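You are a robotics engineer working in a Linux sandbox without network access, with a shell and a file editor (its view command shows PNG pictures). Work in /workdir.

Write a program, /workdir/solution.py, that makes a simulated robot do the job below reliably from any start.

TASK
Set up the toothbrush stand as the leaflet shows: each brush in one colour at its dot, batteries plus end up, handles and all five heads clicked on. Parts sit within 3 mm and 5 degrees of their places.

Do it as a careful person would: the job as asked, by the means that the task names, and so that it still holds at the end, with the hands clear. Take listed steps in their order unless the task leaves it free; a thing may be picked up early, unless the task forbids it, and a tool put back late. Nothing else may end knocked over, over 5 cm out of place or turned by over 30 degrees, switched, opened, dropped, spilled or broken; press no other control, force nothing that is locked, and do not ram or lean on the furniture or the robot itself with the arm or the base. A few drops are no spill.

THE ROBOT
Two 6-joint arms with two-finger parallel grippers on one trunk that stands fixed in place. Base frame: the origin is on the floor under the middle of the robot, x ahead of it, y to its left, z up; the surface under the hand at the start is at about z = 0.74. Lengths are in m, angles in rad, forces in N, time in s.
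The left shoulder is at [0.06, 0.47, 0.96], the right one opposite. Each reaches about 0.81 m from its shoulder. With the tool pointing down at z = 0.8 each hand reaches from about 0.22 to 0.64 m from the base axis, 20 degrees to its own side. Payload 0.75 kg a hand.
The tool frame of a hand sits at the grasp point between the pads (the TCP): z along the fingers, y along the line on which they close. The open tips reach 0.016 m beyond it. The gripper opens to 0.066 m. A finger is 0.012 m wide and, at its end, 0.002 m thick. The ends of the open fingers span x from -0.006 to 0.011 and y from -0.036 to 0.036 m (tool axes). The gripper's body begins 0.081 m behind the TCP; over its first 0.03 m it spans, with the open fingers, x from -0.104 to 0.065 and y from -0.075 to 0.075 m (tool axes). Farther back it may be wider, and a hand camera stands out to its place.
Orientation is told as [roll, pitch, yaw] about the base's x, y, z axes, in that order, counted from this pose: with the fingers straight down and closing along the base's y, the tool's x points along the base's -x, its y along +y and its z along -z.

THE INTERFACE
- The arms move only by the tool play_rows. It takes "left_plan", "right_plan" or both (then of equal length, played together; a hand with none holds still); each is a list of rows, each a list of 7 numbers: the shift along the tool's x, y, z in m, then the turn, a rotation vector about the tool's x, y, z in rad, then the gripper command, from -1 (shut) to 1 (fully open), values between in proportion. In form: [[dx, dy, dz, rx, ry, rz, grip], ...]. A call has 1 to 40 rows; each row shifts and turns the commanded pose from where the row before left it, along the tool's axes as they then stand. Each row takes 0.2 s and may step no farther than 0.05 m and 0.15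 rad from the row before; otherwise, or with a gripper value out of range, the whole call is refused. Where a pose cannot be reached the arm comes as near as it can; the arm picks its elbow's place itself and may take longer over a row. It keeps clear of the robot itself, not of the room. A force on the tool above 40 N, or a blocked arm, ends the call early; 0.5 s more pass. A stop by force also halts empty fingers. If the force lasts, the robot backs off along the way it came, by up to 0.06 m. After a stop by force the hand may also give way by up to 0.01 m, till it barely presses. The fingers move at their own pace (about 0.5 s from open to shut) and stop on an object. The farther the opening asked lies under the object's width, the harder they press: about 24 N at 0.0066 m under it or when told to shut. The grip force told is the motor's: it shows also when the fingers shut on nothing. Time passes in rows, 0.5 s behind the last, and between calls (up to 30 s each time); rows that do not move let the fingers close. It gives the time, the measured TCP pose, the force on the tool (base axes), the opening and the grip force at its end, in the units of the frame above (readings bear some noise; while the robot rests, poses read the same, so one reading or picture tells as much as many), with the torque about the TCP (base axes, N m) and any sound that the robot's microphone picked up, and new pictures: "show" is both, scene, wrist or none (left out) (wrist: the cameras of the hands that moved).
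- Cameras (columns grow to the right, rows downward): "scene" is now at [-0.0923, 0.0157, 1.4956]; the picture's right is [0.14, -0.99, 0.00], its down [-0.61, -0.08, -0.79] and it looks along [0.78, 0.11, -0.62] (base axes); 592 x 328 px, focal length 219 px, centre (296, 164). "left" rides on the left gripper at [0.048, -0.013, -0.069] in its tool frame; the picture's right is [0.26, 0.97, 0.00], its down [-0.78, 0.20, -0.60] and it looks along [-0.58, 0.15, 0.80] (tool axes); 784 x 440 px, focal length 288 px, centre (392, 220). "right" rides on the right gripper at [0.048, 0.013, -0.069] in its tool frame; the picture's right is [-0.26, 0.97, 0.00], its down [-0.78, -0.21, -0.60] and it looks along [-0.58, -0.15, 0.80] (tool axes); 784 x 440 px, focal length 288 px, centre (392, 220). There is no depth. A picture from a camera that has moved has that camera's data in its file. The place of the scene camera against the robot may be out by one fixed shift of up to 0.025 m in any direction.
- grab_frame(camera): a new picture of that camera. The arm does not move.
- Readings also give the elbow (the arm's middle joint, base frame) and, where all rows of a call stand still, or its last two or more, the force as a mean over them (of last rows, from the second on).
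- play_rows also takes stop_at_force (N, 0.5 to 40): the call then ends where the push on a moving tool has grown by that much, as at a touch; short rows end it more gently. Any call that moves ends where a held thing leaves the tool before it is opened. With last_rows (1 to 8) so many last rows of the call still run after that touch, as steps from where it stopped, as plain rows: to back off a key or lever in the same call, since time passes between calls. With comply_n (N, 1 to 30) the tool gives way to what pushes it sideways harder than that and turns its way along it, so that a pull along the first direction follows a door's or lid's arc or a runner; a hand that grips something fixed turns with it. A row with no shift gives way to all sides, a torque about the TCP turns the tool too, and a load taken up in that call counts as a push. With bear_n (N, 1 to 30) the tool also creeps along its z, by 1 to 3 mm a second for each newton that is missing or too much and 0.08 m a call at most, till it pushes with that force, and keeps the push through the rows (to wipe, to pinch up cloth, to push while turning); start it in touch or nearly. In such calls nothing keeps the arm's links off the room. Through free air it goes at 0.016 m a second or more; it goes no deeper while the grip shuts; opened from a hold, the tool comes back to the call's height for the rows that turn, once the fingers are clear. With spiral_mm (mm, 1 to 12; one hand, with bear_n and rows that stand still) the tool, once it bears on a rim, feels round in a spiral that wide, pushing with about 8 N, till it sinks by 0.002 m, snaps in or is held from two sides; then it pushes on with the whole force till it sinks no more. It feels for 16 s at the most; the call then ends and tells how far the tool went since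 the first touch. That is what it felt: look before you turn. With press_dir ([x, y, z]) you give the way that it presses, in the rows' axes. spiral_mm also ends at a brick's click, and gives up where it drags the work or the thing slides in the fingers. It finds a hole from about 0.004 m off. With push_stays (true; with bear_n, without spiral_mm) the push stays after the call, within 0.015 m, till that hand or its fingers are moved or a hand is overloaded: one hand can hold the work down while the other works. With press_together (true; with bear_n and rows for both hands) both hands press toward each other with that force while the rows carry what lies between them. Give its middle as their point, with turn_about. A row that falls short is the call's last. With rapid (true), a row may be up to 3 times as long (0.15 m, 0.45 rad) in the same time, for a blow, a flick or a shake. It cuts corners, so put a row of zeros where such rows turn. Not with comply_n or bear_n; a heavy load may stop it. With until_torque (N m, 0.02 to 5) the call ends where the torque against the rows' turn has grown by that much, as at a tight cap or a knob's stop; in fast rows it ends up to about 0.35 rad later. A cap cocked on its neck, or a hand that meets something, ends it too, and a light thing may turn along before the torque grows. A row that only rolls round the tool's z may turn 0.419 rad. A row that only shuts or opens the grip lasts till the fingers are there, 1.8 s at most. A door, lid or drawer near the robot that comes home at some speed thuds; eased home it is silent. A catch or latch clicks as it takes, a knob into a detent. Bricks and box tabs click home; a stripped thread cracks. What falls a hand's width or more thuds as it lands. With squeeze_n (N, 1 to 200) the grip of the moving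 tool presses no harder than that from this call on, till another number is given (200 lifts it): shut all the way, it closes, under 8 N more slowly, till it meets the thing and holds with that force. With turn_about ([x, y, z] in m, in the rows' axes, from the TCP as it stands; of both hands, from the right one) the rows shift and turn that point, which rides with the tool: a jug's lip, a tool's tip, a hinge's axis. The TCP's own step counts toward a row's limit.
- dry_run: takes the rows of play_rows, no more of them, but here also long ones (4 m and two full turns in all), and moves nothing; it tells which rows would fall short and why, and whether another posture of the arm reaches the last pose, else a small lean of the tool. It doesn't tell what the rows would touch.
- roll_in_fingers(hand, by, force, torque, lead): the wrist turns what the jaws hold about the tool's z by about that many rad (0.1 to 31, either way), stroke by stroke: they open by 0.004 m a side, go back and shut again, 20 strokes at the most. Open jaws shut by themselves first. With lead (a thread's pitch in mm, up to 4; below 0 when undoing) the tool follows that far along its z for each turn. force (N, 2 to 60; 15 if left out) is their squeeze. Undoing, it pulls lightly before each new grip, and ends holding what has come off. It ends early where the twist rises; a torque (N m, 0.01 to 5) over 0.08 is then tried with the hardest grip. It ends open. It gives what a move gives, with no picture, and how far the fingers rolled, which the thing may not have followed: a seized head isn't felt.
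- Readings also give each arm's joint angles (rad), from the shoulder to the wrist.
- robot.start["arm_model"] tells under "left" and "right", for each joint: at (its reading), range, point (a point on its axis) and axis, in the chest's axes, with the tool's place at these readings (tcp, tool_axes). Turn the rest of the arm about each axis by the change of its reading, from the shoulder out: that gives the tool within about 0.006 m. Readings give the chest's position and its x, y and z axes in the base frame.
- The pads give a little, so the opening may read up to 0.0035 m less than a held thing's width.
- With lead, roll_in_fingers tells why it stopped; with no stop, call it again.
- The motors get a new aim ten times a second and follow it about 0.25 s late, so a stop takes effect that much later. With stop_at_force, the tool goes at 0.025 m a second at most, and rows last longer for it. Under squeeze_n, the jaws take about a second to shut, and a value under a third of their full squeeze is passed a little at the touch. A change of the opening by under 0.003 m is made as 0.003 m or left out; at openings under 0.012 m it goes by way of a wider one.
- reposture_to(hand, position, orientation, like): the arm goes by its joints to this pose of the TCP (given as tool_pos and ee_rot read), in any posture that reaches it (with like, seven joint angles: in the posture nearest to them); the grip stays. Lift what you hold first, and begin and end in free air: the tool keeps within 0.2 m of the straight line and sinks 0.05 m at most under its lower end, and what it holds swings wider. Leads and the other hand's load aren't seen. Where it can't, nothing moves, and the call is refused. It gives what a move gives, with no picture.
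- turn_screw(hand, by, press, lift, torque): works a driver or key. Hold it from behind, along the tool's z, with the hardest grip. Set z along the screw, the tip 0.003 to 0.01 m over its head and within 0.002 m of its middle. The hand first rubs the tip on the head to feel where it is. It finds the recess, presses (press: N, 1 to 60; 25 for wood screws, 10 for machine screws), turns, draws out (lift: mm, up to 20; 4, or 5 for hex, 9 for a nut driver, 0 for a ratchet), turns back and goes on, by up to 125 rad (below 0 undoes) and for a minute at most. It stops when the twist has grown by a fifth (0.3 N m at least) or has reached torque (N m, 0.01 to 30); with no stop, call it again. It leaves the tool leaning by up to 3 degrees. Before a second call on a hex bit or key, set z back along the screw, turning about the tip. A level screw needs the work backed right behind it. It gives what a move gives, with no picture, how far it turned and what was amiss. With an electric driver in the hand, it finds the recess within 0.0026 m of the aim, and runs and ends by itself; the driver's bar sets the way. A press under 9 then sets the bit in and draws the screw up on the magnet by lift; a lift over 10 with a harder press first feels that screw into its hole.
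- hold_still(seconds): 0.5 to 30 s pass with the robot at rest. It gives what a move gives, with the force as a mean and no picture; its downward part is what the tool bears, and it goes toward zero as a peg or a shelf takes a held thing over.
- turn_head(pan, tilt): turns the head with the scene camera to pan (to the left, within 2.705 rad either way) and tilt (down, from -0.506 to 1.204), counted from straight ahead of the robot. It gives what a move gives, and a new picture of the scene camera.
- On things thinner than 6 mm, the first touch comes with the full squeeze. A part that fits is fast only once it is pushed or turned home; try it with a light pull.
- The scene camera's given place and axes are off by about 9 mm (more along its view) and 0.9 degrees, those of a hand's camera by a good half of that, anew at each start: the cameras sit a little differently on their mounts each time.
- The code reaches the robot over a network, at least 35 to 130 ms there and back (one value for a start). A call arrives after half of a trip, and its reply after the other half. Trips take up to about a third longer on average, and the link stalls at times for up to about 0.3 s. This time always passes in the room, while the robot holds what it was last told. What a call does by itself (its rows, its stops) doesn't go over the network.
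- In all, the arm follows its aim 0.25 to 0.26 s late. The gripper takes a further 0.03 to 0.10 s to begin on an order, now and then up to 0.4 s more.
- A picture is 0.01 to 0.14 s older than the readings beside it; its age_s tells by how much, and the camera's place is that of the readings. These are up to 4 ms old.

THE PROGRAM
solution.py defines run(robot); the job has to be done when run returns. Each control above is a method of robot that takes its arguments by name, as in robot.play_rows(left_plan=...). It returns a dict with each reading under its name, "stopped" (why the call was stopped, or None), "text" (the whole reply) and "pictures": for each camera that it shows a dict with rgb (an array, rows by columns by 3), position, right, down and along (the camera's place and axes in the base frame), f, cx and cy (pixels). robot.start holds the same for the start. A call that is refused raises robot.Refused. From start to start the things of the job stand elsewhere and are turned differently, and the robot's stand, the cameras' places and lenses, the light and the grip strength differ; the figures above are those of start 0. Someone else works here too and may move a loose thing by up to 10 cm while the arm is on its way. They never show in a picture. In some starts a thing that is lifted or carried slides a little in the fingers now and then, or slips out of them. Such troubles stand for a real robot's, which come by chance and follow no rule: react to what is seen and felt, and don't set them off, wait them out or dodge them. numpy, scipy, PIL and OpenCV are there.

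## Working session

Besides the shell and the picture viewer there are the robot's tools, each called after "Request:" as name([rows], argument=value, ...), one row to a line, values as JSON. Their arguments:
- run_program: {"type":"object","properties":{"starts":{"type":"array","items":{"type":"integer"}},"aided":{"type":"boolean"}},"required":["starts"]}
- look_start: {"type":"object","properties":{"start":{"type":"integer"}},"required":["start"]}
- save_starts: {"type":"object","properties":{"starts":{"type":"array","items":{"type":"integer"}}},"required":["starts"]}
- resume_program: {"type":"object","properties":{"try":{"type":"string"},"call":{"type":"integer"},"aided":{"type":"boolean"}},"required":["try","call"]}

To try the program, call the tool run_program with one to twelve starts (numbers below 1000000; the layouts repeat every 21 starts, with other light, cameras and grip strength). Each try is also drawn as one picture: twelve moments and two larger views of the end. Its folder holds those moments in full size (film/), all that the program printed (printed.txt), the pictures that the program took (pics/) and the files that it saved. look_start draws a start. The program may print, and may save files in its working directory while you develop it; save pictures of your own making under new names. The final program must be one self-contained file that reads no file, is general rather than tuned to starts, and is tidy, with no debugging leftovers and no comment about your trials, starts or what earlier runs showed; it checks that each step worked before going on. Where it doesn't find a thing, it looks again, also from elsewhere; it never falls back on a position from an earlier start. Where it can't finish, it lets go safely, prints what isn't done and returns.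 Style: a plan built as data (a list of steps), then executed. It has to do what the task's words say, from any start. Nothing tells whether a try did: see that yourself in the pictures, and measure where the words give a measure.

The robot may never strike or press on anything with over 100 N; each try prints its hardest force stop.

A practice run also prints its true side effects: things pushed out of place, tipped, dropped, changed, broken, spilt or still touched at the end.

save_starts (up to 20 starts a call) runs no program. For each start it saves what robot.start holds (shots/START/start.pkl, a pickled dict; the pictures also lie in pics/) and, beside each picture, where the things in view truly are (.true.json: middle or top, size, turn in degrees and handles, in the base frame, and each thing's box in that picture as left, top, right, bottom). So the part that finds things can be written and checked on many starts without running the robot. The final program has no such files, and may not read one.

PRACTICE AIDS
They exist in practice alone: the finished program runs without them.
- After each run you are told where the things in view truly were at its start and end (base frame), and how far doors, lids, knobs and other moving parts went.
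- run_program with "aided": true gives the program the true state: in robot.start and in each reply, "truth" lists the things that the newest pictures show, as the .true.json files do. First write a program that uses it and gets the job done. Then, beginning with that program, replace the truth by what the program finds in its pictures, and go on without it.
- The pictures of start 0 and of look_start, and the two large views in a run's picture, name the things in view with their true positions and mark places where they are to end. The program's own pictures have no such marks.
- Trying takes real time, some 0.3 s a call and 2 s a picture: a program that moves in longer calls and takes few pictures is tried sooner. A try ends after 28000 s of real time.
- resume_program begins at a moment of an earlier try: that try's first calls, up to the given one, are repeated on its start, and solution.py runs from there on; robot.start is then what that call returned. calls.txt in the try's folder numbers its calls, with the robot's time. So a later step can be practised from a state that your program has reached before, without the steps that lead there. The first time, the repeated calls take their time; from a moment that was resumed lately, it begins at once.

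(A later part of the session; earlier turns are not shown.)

View /workdir/view/m0.png

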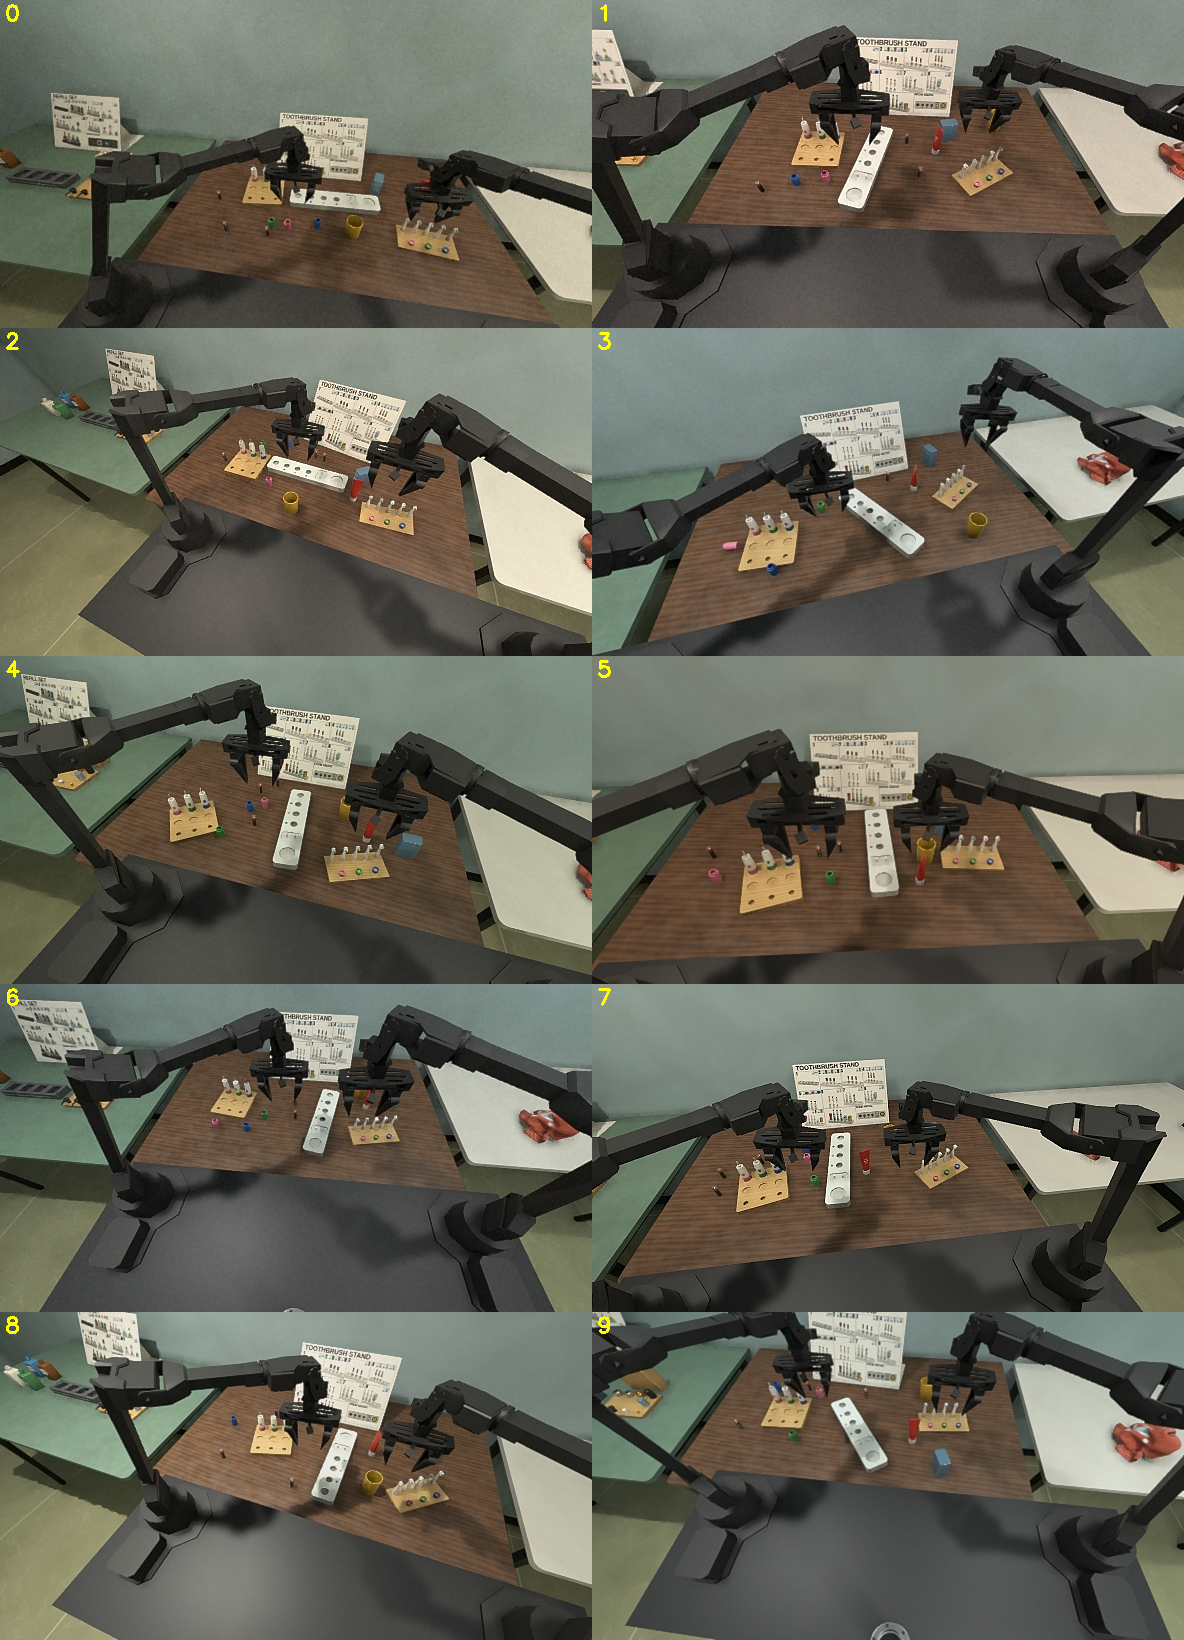

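View /workdir/view/m10.png

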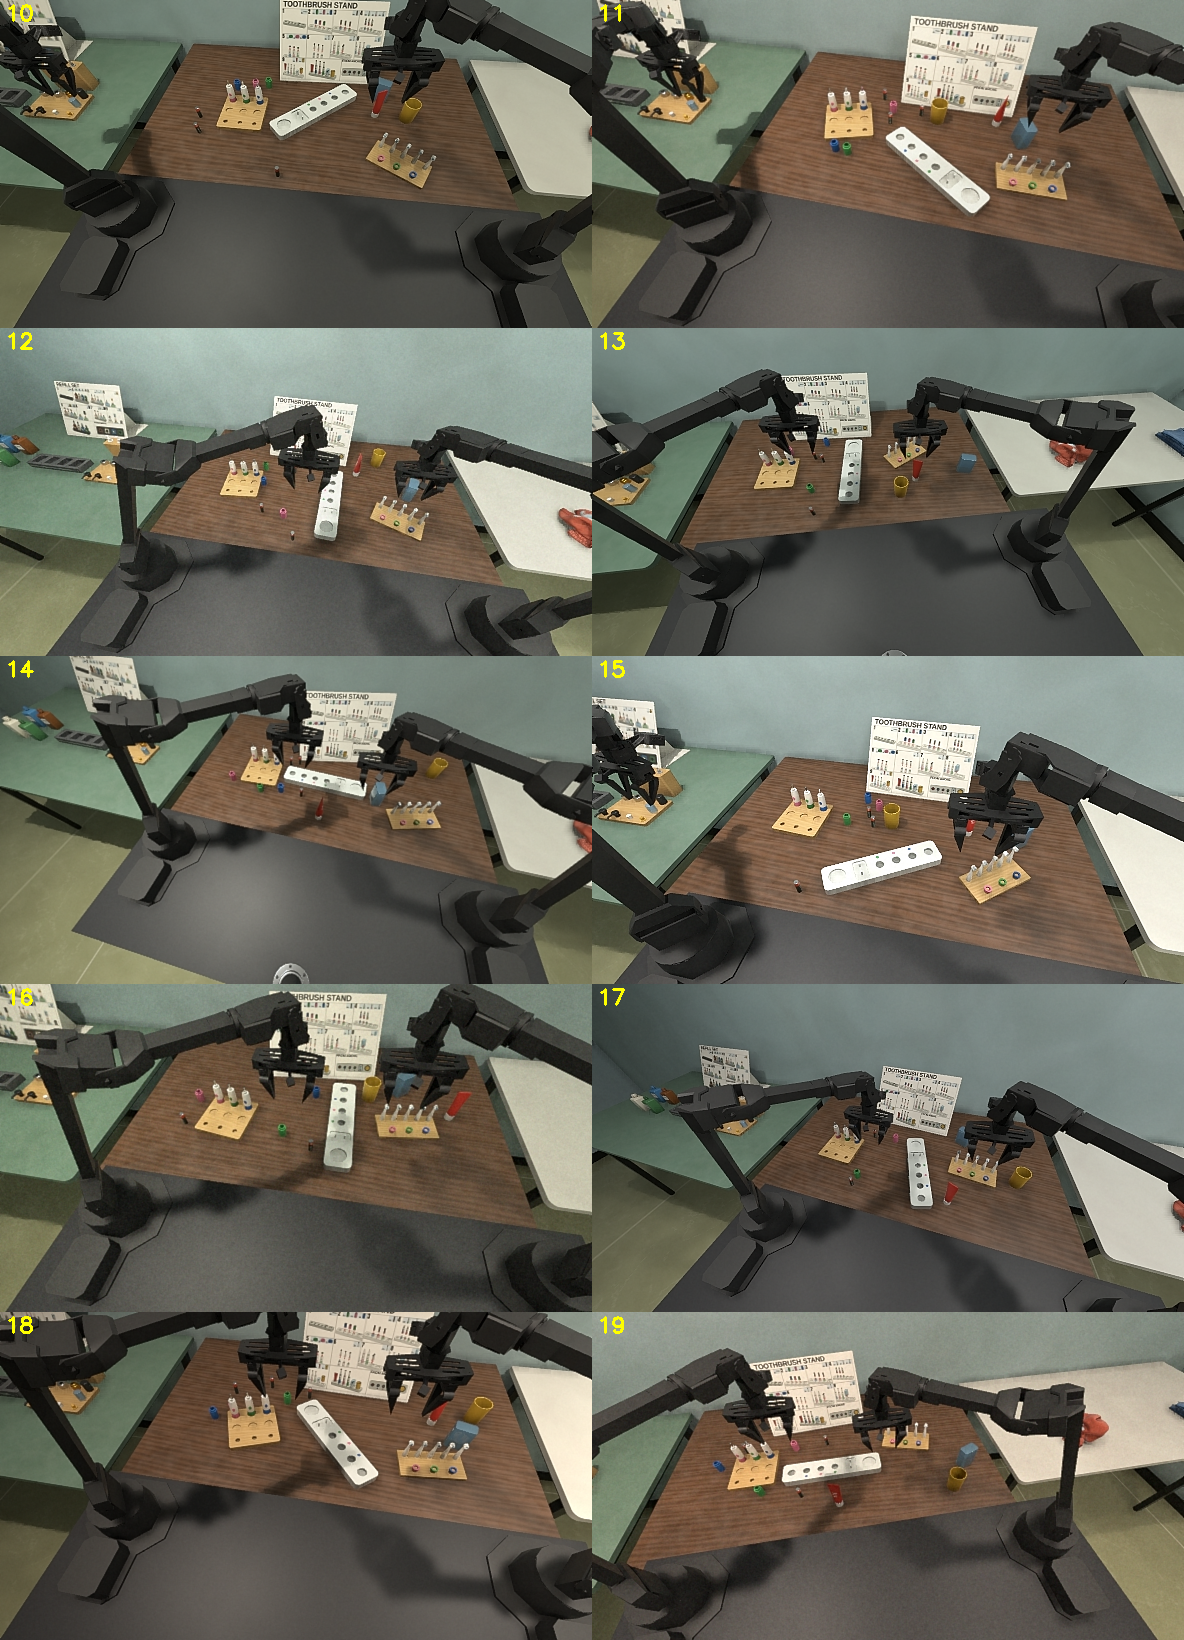

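```bash
cd /workdir; cat > tools/base.py <<'E'
import numpy as np, cv2, pickle, time
from scipy.spatial.transform import Rotation as Rot
R0=np.diag([-1.,1,-1])
def rpy2R(r): return Rot.from_euler('xyz',r).as_matrix()@R0
def R2rpy(R): return Rot.from_matrix(R@R0).as_euler('xyz')
class B:
    def __init__(s,robot):
        s.r=robot; s.last=robot.start; s.grip={'left':1,'right':1}; s.log=[]
    def pose(s,h): return np.array(s.last[h+'_tool_pos']),rpy2R(s.last[h+'_ee_rot'])
    def rows(s,p,R,p1,R1,g,step=0.04,ang=0.13):
        rv=Rot.from_matrix(R.T@R1).as_rotvec()
        n=int(max(1,np.ceil(np.linalg.norm(p1-p)/step),np.ceil(np.linalg.norm(rv)/ang)))
        out=[];Rc=R.copy();dR=Rot.from_rotvec(rv/n).as_matrix()
        for i in range(n):
            out.append([*map(float,Rc.T@((p1-p)/n)),*map(float,rv/n),g]);Rc=Rc@dR
        return out
    def move(s,h,p1,R1,**k):
        p,R=s.pose(h)
        rows=s.rows(p,R,np.array(p1,float),R1,s.grip[h])
        s.last=s.r.play_rows(**{h+'_plan':rows},**k)
        p,R=s.pose(h)
        print(h,'err mm',np.round((p-p1)*1e3,1),'deg',np.round(np.degrees(Rot.from_matrix(R@R1.T).as_rotvec()),2),s.last['stopped'],s.last[h+'_wrist_force'],s.last['t'])
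        return s.last
    def snap(s,c,name=None):
        r=s.r.grab_frame(camera=c); s.log.append((name,c,r,s.last))
        return r
    def save(s): pickle.dump(s.log,open('log.pkl','wb'))
E
cat tools/base.py > solution.py; cat >> solution.py <<'E'
def run(robot):
    b=B(robot)
    print(b.move('right',[0.35,-0.35,1.05],rpy2R([0,0,0]))['text'])
    b.move('left',[0.45,0.05,1.0],rpy2R([0,-0.5,0]))
    print(b.snap('left')['text'])
    b.move('left',[0.55,0.05,0.98],rpy2R([0,-0.6,0]))
    b.snap('left')
    b.move('left',[0.62,0.08,0.96],rpy2R([0,-0.6,0]))
    b.snap('left')
    b.move('left',[0.62,-0.06,0.96],rpy2R([0,-0.6,0]))
    b.snap('left')
    b.snap('scene')
    b.save()
E
```

```text
(no output)
```

Request:
run_program(starts=[0], aided=true)

```text
start 0: the program ran to its end; ended at 6 s after 10 calls; force stops 0; side effects: none; picture: runs/003_start0/film.png
truly, at the start (base frame, m): toothbrush stand middle [0.578, -0.061, 0.759], turned -89.0 degrees; blue battery case middle [0.443, 0.003, 0.762], turned -178.0 degrees; battery middle [0.528, 0.441, 0.765], turned 96.0 degrees; blue marker ring middle [0.397, -0.451, 0.764], turned 83.0 degrees; pink battery case middle [0.42, 0.117, 0.762], turned 39.0 degrees; battery middle [0.379, 0.188, 0.765], turned -35.0 degrees; pink marker ring middle [0.411, -0.34, 0.764], turned 83.0 degrees; green battery case middle [0.42, 0.18, 0.762], turned 6.0 degrees; battery middle [0.377, 0.35, 0.765], turned -138.0 degrees; green marker ring middle [0.404, -0.396, 0.764], turned 83.0 degrees; dust hood middle [0.684, -0.254, 0.782], turned 73.0 degrees; rinsing cup middle [0.428, -0.13, 0.781], turned -119.0 degrees; toothpaste tube middle [0.653, -0.434, 0.801], turned -97.0 degrees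; blue brush handle middle [0.664, 0.204, 0.8], turned -85.0 degrees; pink brush handle middle [0.654, 0.315, 0.8], turned -85.0 degrees; green brush handle middle [0.659, 0.26, 0.8], turned -85.0 degrees
truly, at the end (base frame, m): toothbrush stand middle [0.578, -0.061, 0.759], turned -89.0 degrees; blue battery case middle [0.443, 0.003, 0.762], turned -178.0 degrees; blue marker ring middle [0.397, -0.451, 0.764], turned 83.0 degrees; pink battery case middle [0.42, 0.117, 0.762], turned 39.0 degrees; battery middle [0.379, 0.188, 0.765], turned -35.0 degrees; pink marker ring middle [0.411, -0.34, 0.764], turned 83.0 degrees; green battery case middle [0.42, 0.18, 0.762], turned 6.0 degrees; battery middle [0.377, 0.35, 0.765], turned -138.0 degrees; green marker ring middle [0.404, -0.396, 0.764], turned 83.0 degrees; dust hood middle [0.684, -0.254, 0.782], turned 73.0 degrees; rinsing cup middle [0.428, -0.13, 0.781], turned -119.0 degrees; toothpaste tube middle [0.653, -0.434, 0.801], turned -97.0 degrees; blue brush handle middle [0.664, 0.204, 0.8], turned -85.0 degrees; pink brush handle middle [0.654, 0.315, 0.8], turned -85.0 degrees; green brush handle middle [0.659, 0.26, 0.8], turned -85.0 degrees; brush head middle [0.468, -0.323, 0.788], turned -97.0 degrees
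right err mm [-0.8  1.1 -5.6] deg [-0.29  1.03 -0.11] None [1.4, 0.5, -2.1] 1.2
t: 1.2
left_tool_pos: [0.3413, 0.0871, 1.0106]
left_ee_rot: [0.013, 0.011, -0.004]
left_wrist_force: [-1.7, 1.9, 0.1]
left_wrist_torque: [-0.12, -0.02, -0.03]
left_opening: 0.0661
left_finger_force: 0.1
left_joint angles: [0.935, 0.428, 0.0, 1.136, 0.002, 1.595, 0.932]
left_elbow: [0.166, 0.3259, 1.208]
right_tool_pos: [0.3492, -0.3489, 1.0444]
right_ee_rot: [-0.005, 0.018, -0.002]
right_wrist_force: [1.4, 0.5, -2.1]
right_wrist_torque: [-0.01, -0.11, 0.03]
right_opening: 0.0661
right_finger_force: 0.1
right_joint angles: [0.396, -0.138, 0.0, 1.78, 0.002, 1.518, 0.396]
right_elbow: [0.076, -0.4631, 1.265]
right joints allow a turn about the tool's z of: [2.618, -3.316]
chest position: [0.0001, 0.0001, 0.9599]
chest axes: [[1.0, 0.0, 0.0], [0.0, 1.0, 0.0], [0.0, 0.0, 1.0]]
head pan, tilt: [0.136, 0.667]
left err mm [-0.3  3.5  1.6] deg [0.25 0.75 0.42] None [-3.6, 5.9, -2.1] 2.5
taken
left err mm [-0.1 -5.2 -0.3] deg [-0.33 -0.29 -0.46] None [-5.8, 7.7, -1.9] 3.7
left err mm [-23.5  -8.8   7.6] deg [-0.42 -0.35  0.22] None [-2.9, 3.1, 0.5] 4.9
left err mm [-24.  130.4   7.3] deg [-0.52 -0.35  0.16] None [-2.3, 3.1, 0.8] 5.7
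```

```bash
cd /workdir; ls -R runs/003_start0; cat runs/003_start0/calls.txt
```

```text
runs/003_start0:
calls.txt
film
film.png
log.pkl
pics
printed.txt
solution.py

runs/003_start0/film:
00_0s.png
01_0s.png
02_6s.png
03_6s.png
04_6s.png
05_6s.png
06_6s.png
07_6s.png
08_6s.png
09_6s.png
10_6s.png
11_6s.png

runs/003_start0/pics:
000_left.json
000_left.png
000_right.json
000_right.png
000_scene.json
000_scene.png
003_left.json
003_left.png
005_left.json
005_left.png
007_left.json
007_left.png
010_left.json
010_left.png
011_scene.json
011_scene.png
1 1.2 s play_rows
2 2.5 s play_rows
3 2.5 s grab_frame
4 3.7 s play_rows
5 3.8 s grab_frame
6 4.9 s play_rows
7 5.0 s grab_frame
8 5.7 s play_rows
9 5.8 s grab_frame
10 5.8 s grab_frame
```

View /workdir/runs/003_start0/film.png

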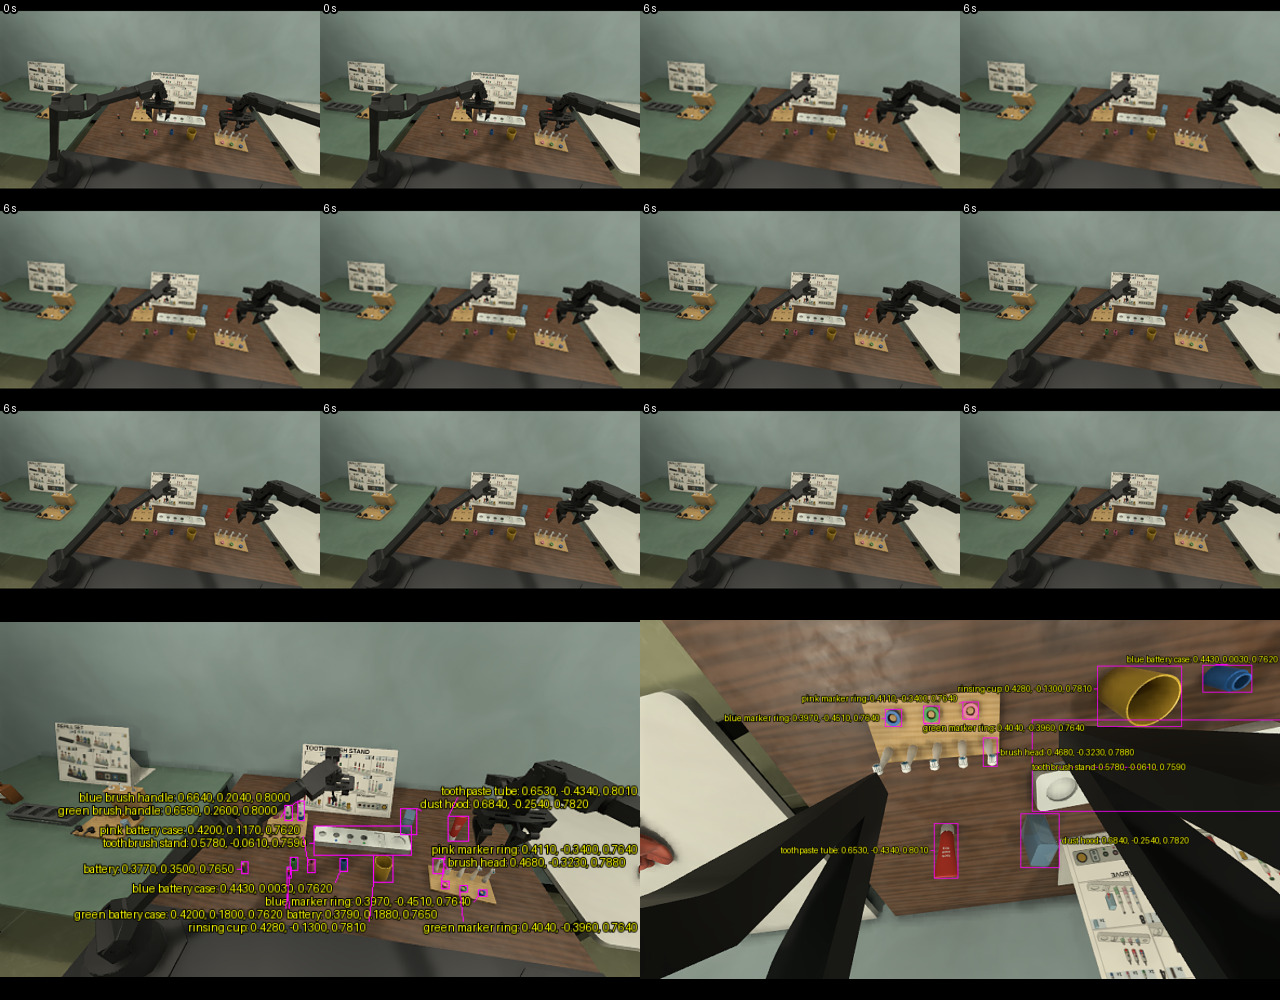

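```bash
cd /workdir; python3 - <<'E'
import cv2,numpy as np
ims=[cv2.resize(cv2.imread(f'runs/003_start0/pics/{n}_left.png')[::-1,::-1],None,fx=2,fy=2,interpolation=cv2.INTER_CUBIC) for n in ['005','007']]
cv2.imwrite('view/a.png',np.vstack(ims))
E
```

```text
(no output)
```

View /workdir/view/a.png

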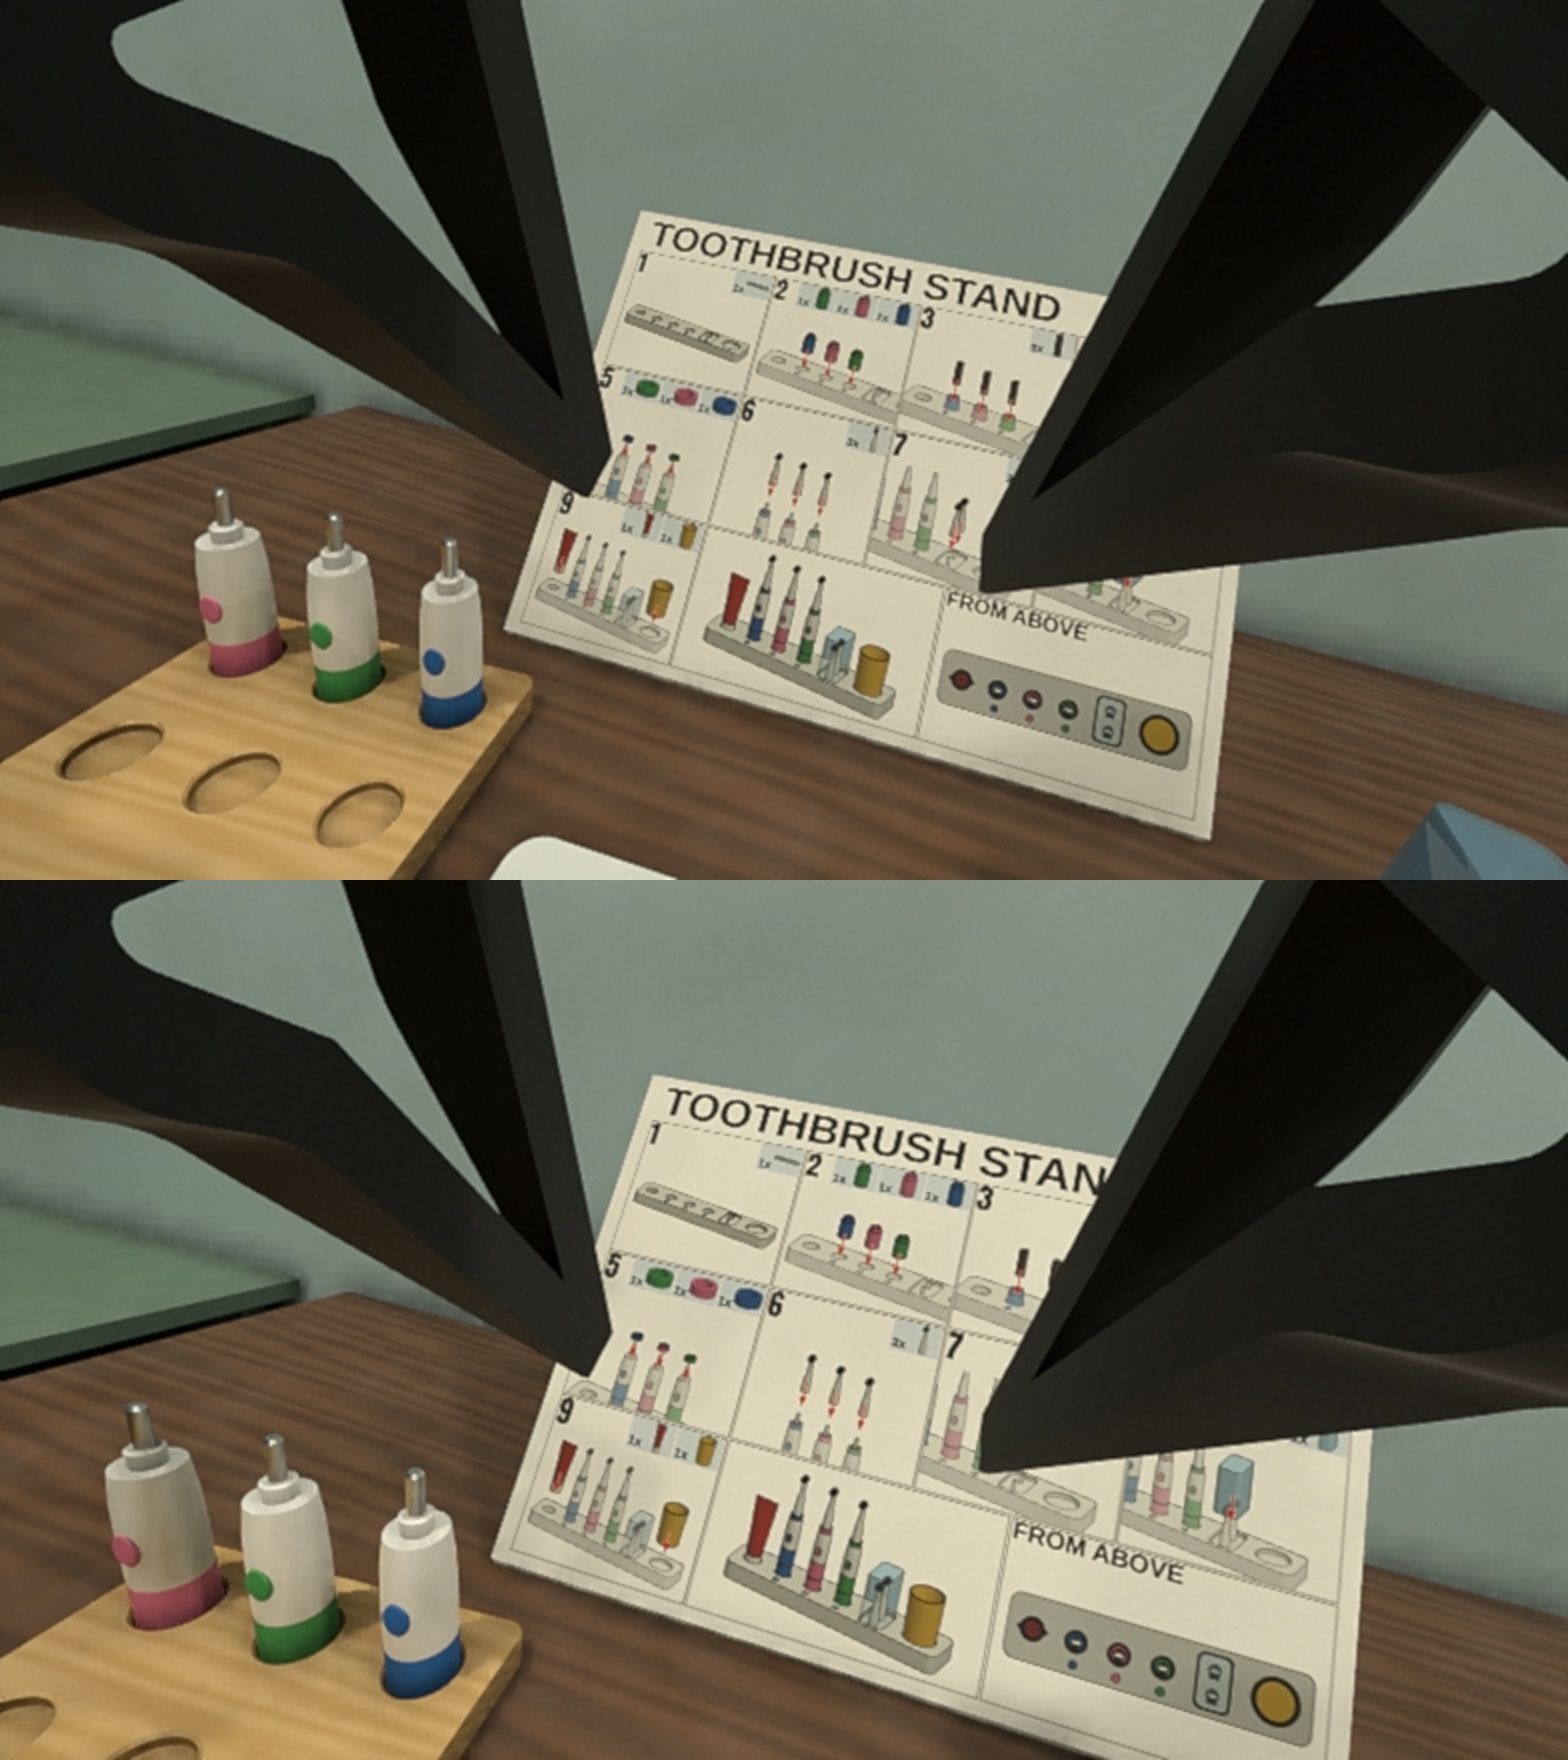

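```bash
cd /workdir; cat tools/base.py > solution.py; cat >> solution.py <<'E'
def run(robot):
    b=B(robot)
    b.move('right',[0.35,-0.3,1.05],rpy2R([0,0,0]))
    b.move('left',[0.5,0.3,1.05],rpy2R([0,-0.5,0]))
    b.snap('left')
    b.move('left',[0.62,0.3,1.0],rpy2R([0,-1.0,0]))
    b.snap('left')
    for y,z in [(0.3,0.97),(0.2,0.97),(0.1,0.97),(0.1,0.92),(0.2,0.92),(0.3,0.92)]:
        b.move('left',[0.70,y,z],rpy2R([0,-1.0,-0.2]))
        b.snap('left')
    b.move('left',[0.5,0.3,1.05],rpy2R([0,0,0]))
    for y in [0.35,0.25,0.15,0.08]:
        b.move('left',[0.53,y,0.86],rpy2R([0,0,0]))
        b.snap('left')
    b.move('left',[0.5,0.3,1.05],rpy2R([0,0,0]))
    b.move('right',[0.36,-0.14,0.87],rpy2R([0,0,0]))
    b.snap('right')
    b.move('right',[0.33,-0.14,0.83],rpy2R([0,-0.5,0]))
    b.snap('right')
    b.move('right',[0.42,-0.05,0.92],rpy2R([0,0,0]))
    b.snap('right')
    b.save()
E
```

```text
(no output)
```

Request:
run_program(starts=[2], aided=true)

```text
start 2: the program ran to its end; ended at 28 s after 33 calls; force stops 0; side effects: none; picture: runs/004_start2/film.png
truly, at the start (base frame, m): toothbrush stand middle [0.533, 0.236, 0.759], turned -91.0 degrees; blue battery case middle [0.7, 0.397, 0.762], turned 162.0 degrees; battery middle [0.487, 0.656, 0.765], turned 27.0 degrees; blue marker ring middle [0.392, -0.198, 0.764], turned 93.0 degrees; pink battery case middle [0.416, 0.373, 0.762], turned 43.0 degrees; battery middle [0.666, 0.232, 0.765], turned -161.0 degrees; pink marker ring middle [0.386, -0.086, 0.764], turned 93.0 degrees; battery middle [0.66, 0.186, 0.765], turned -25.0 degrees; green marker ring middle [0.389, -0.142, 0.764], turned 93.0 degrees; dust hood middle [0.569, -0.011, 0.782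], turned -142.0 degrees; rinsing cup middle [0.325, 0.229, 0.781], turned -55.0 degrees; toothpaste tube middle [0.47, 0.002, 0.801], turned 95.0 degrees; blue brush handle middle [0.557, 0.473, 0.8], turned -89.0 degrees; pink brush handle middle [0.556, 0.585, 0.8], turned -89.0 degrees; green brush handle middle [0.556, 0.529, 0.8], turned -89.0 degrees; brush head middle [0.439, -0.059, 0.788], turned -87.0 degrees
truly, at the end (base frame, m): toothbrush stand middle [0.533, 0.236, 0.759], turned -91.0 degrees; blue battery case middle [0.7, 0.397, 0.762], turned 162.0 degrees; blue marker ring middle [0.392, -0.198, 0.764], turned 93.0 degrees; pink battery case middle [0.416, 0.373, 0.762], turned 43.0 degrees; battery middle [0.666, 0.232, 0.765], turned -161.0 degrees; pink marker ring middle [0.386, -0.086, 0.764], turned 93.0 degrees; green battery case middle [0.644, 0.514, 0.762], turned 78.0 degrees; battery middle [0.66, 0.186, 0.765], turned -25.0 degrees; green marker ring middle [0.389, -0.142, 0.764], turned 93.0 degrees; dust hood middle [0.569, -0.011, 0.782], turned -142.0 degrees; rinsing cup middle [0.325, 0.229, 0.781], turned -55.0 degrees; toothpaste tube middle [0.47, 0.002, 0.801], turned 95.0 degrees; blue brush handle middle [0.557, 0.473, 0.8], turned -89.0 degrees; pink brush handle middle [0.556, 0.585, 0.8], turned -89.0 degrees; green brush handle middle [0.556, 0.529, 0.8], turned -89.0 degrees; brush head middle [0.439, -0.059, 0.788], turned -87.0 degrees
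right err mm [0.3 1.  0.5] deg [ 0.12  0.8  -0.23] None [4.5, 2.3, 0.9] 2.0
left err mm [ 0.6 -0.6 -5.3] deg [-0.15  0.92  0.03] None [4.0, -2.0, 0.8] 3.6
left err mm [-1.2  3.8 10.6] deg [-0.94 -0.7   0.5 ] None [0.7, 0.4, 1.8] 5.1
left err mm [-2.4 -1.1 -6.3] deg [ 1.57  0.28 -0.89] None [-4.8, 1.4, 1.1] 6.3
left err mm [ 0.6 -3.2  1.6] deg [-0.61 -0.06  0.06] None [-4.5, 2.8, 0.5] 7.6
left err mm [ 2.  -1.5  0.9] deg [ 0.15 -0.03  0.07] None [-7.5, 5.8, -0.9] 8.9
left err mm [ 3.2 -0.6  7.1] deg [-0.35 -0.34  0.42] None [0.7, -0.9, 1.1] 10.0
left err mm [  0.1   5.  -21.8] deg [0.51 1.42 0.68] None [6.9, -3.9, -3.3] 11.3
left err mm [ 1.5  0.3 -0.1] deg [ 0.37  0.1  -0.62] None [6.1, -2.3, -2.3] 12.8
left err mm [-2.5  1.1  2.6] deg [-0.57 -0.8  -0.23] None [-0.8, 0.4, -2.4] 15.2
left err mm [ 1.8 -3.3 13.9] deg [-0.63 -1.32  0.39] None [0.5, 0.2, 0.2] 17.0
left err mm [-5.4  0.2 -6.5] deg [ 0.    0.69 -0.69] None [-6.0, 2.0, 1.0] 18.3
left err mm [ 3.   0.1 -0.1] deg [ 0.29  0.11 -0.11] None [-6.9, 4.5, -0.8] 19.6
left err mm [ 1.5 24.3  0.6] deg [ 0.29 -0.   -0.11] None [-2.5, 0.8, 0.9] 20.7
left err mm [  2.1   3.8 -10.2] deg [0.23 0.4  0.69] None [4.7, -2.2, 1.5] 22.9
right err mm [ 0.7 -3.2  0.9] deg [-0.17 -0.17  0.29] None [-3.7, -3.2, -0.1] 24.9
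right err mm [ 5.   4.  -0.8] deg [ 0.35 -0.35 -0.44] None [1.8, 2.0, -0.6] 26.6
right err mm [-3.7 -2.7 -0.7] deg [-0.29 -0.4   0.23] None [-5.0, -5.4, 0.0] 28.0
```

```bash
cd /workdir; ls runs/004_start2/pics/*.png; cat > tools/show.py <<'E'
import cv2,numpy as np,sys
# show.py out cols scale files...
out,cols,sc=sys.argv[1],int(sys.argv[2]),float(sys.argv[3])
ims=[]
for f in sys.argv[4:]:
    im=cv2.imread(f)
    if 'scene' not in f and 'film' not in f and '/pics/' in f: im=im[::-1,::-1]
    im=cv2.resize(im,None,fx=sc,fy=sc,interpolation=cv2.INTER_CUBIC if sc>1 else cv2.INTER_AREA)
    cv2.putText(im,f.split('/')[-1][:-4],(5,15),0,0.5,(0,255,255),1)
    ims.append(im)
H=max(i.shape[0] for i in ims);W=max(i.shape[1] for i in ims)
ims=[cv2.copyMakeBorder(i,0,H-i.shape[0],0,W-i.shape[1],0) for i in ims]
while len(ims)%cols: ims.append(np.zeros_like(ims[0]))
cv2.imwrite(out,np.vstack([np.hstack(ims[i:i+cols]) for i in range(0,len(ims),cols)]))
E
python3 tools/show.py view/a.png 2 1 $(ls runs/004_start2/pics/*_left.png | sed -n 2,9p)
```

```text
runs/004_start2/pics/000_left.png
runs/004_start2/pics/000_right.png
runs/004_start2/pics/000_scene.png
runs/004_start2/pics/003_left.png
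runs/004_start2/pics/006_left.png
runs/004_start2/pics/008_left.png
runs/004_start2/pics/010_left.png
runs/004_start2/pics/012_left.png
runs/004_start2/pics/014_left.png
runs/004_start2/pics/017_left.png
runs/004_start2/pics/019_left.png
runs/004_start2/pics/023_left.png
runs/004_start2/pics/025_left.png
runs/004_start2/pics/027_left.png
runs/004_start2/pics/030_left.png
runs/004_start2/pics/033_right.png
runs/004_start2/pics/036_right.png
runs/004_start2/pics/038_right.png
```

View /workdir/view/a.png

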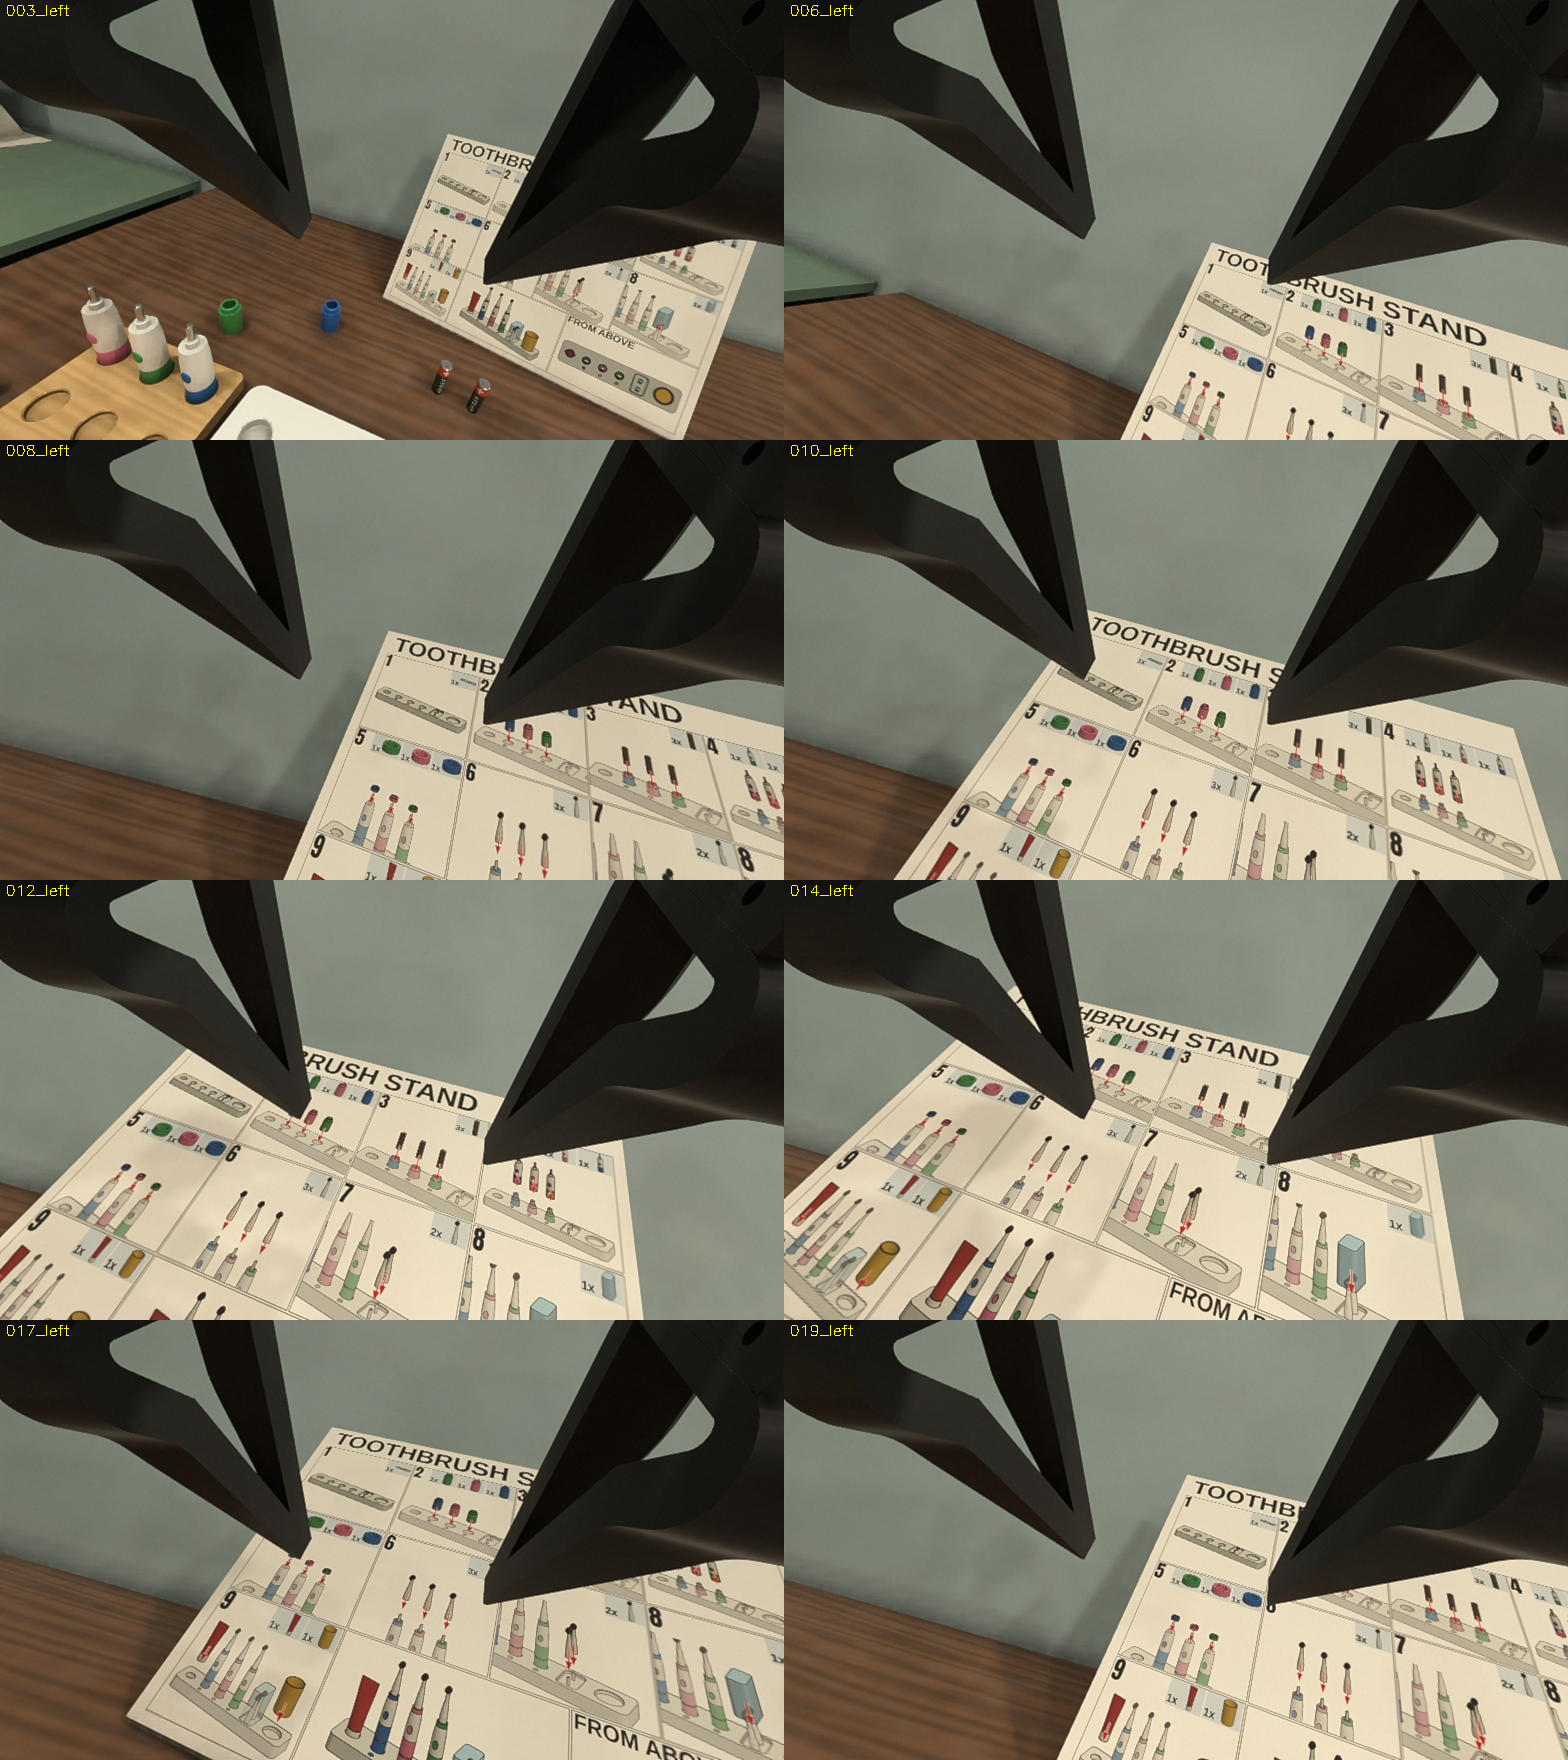

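```bash
cd /workdir; python3 tools/show.py view/a.png 2 1 runs/004_start2/pics/02[357]_left.png runs/004_start2/pics/030_left.png runs/004_start2/pics/03[368]_right.png
```

```text
(no output)
```

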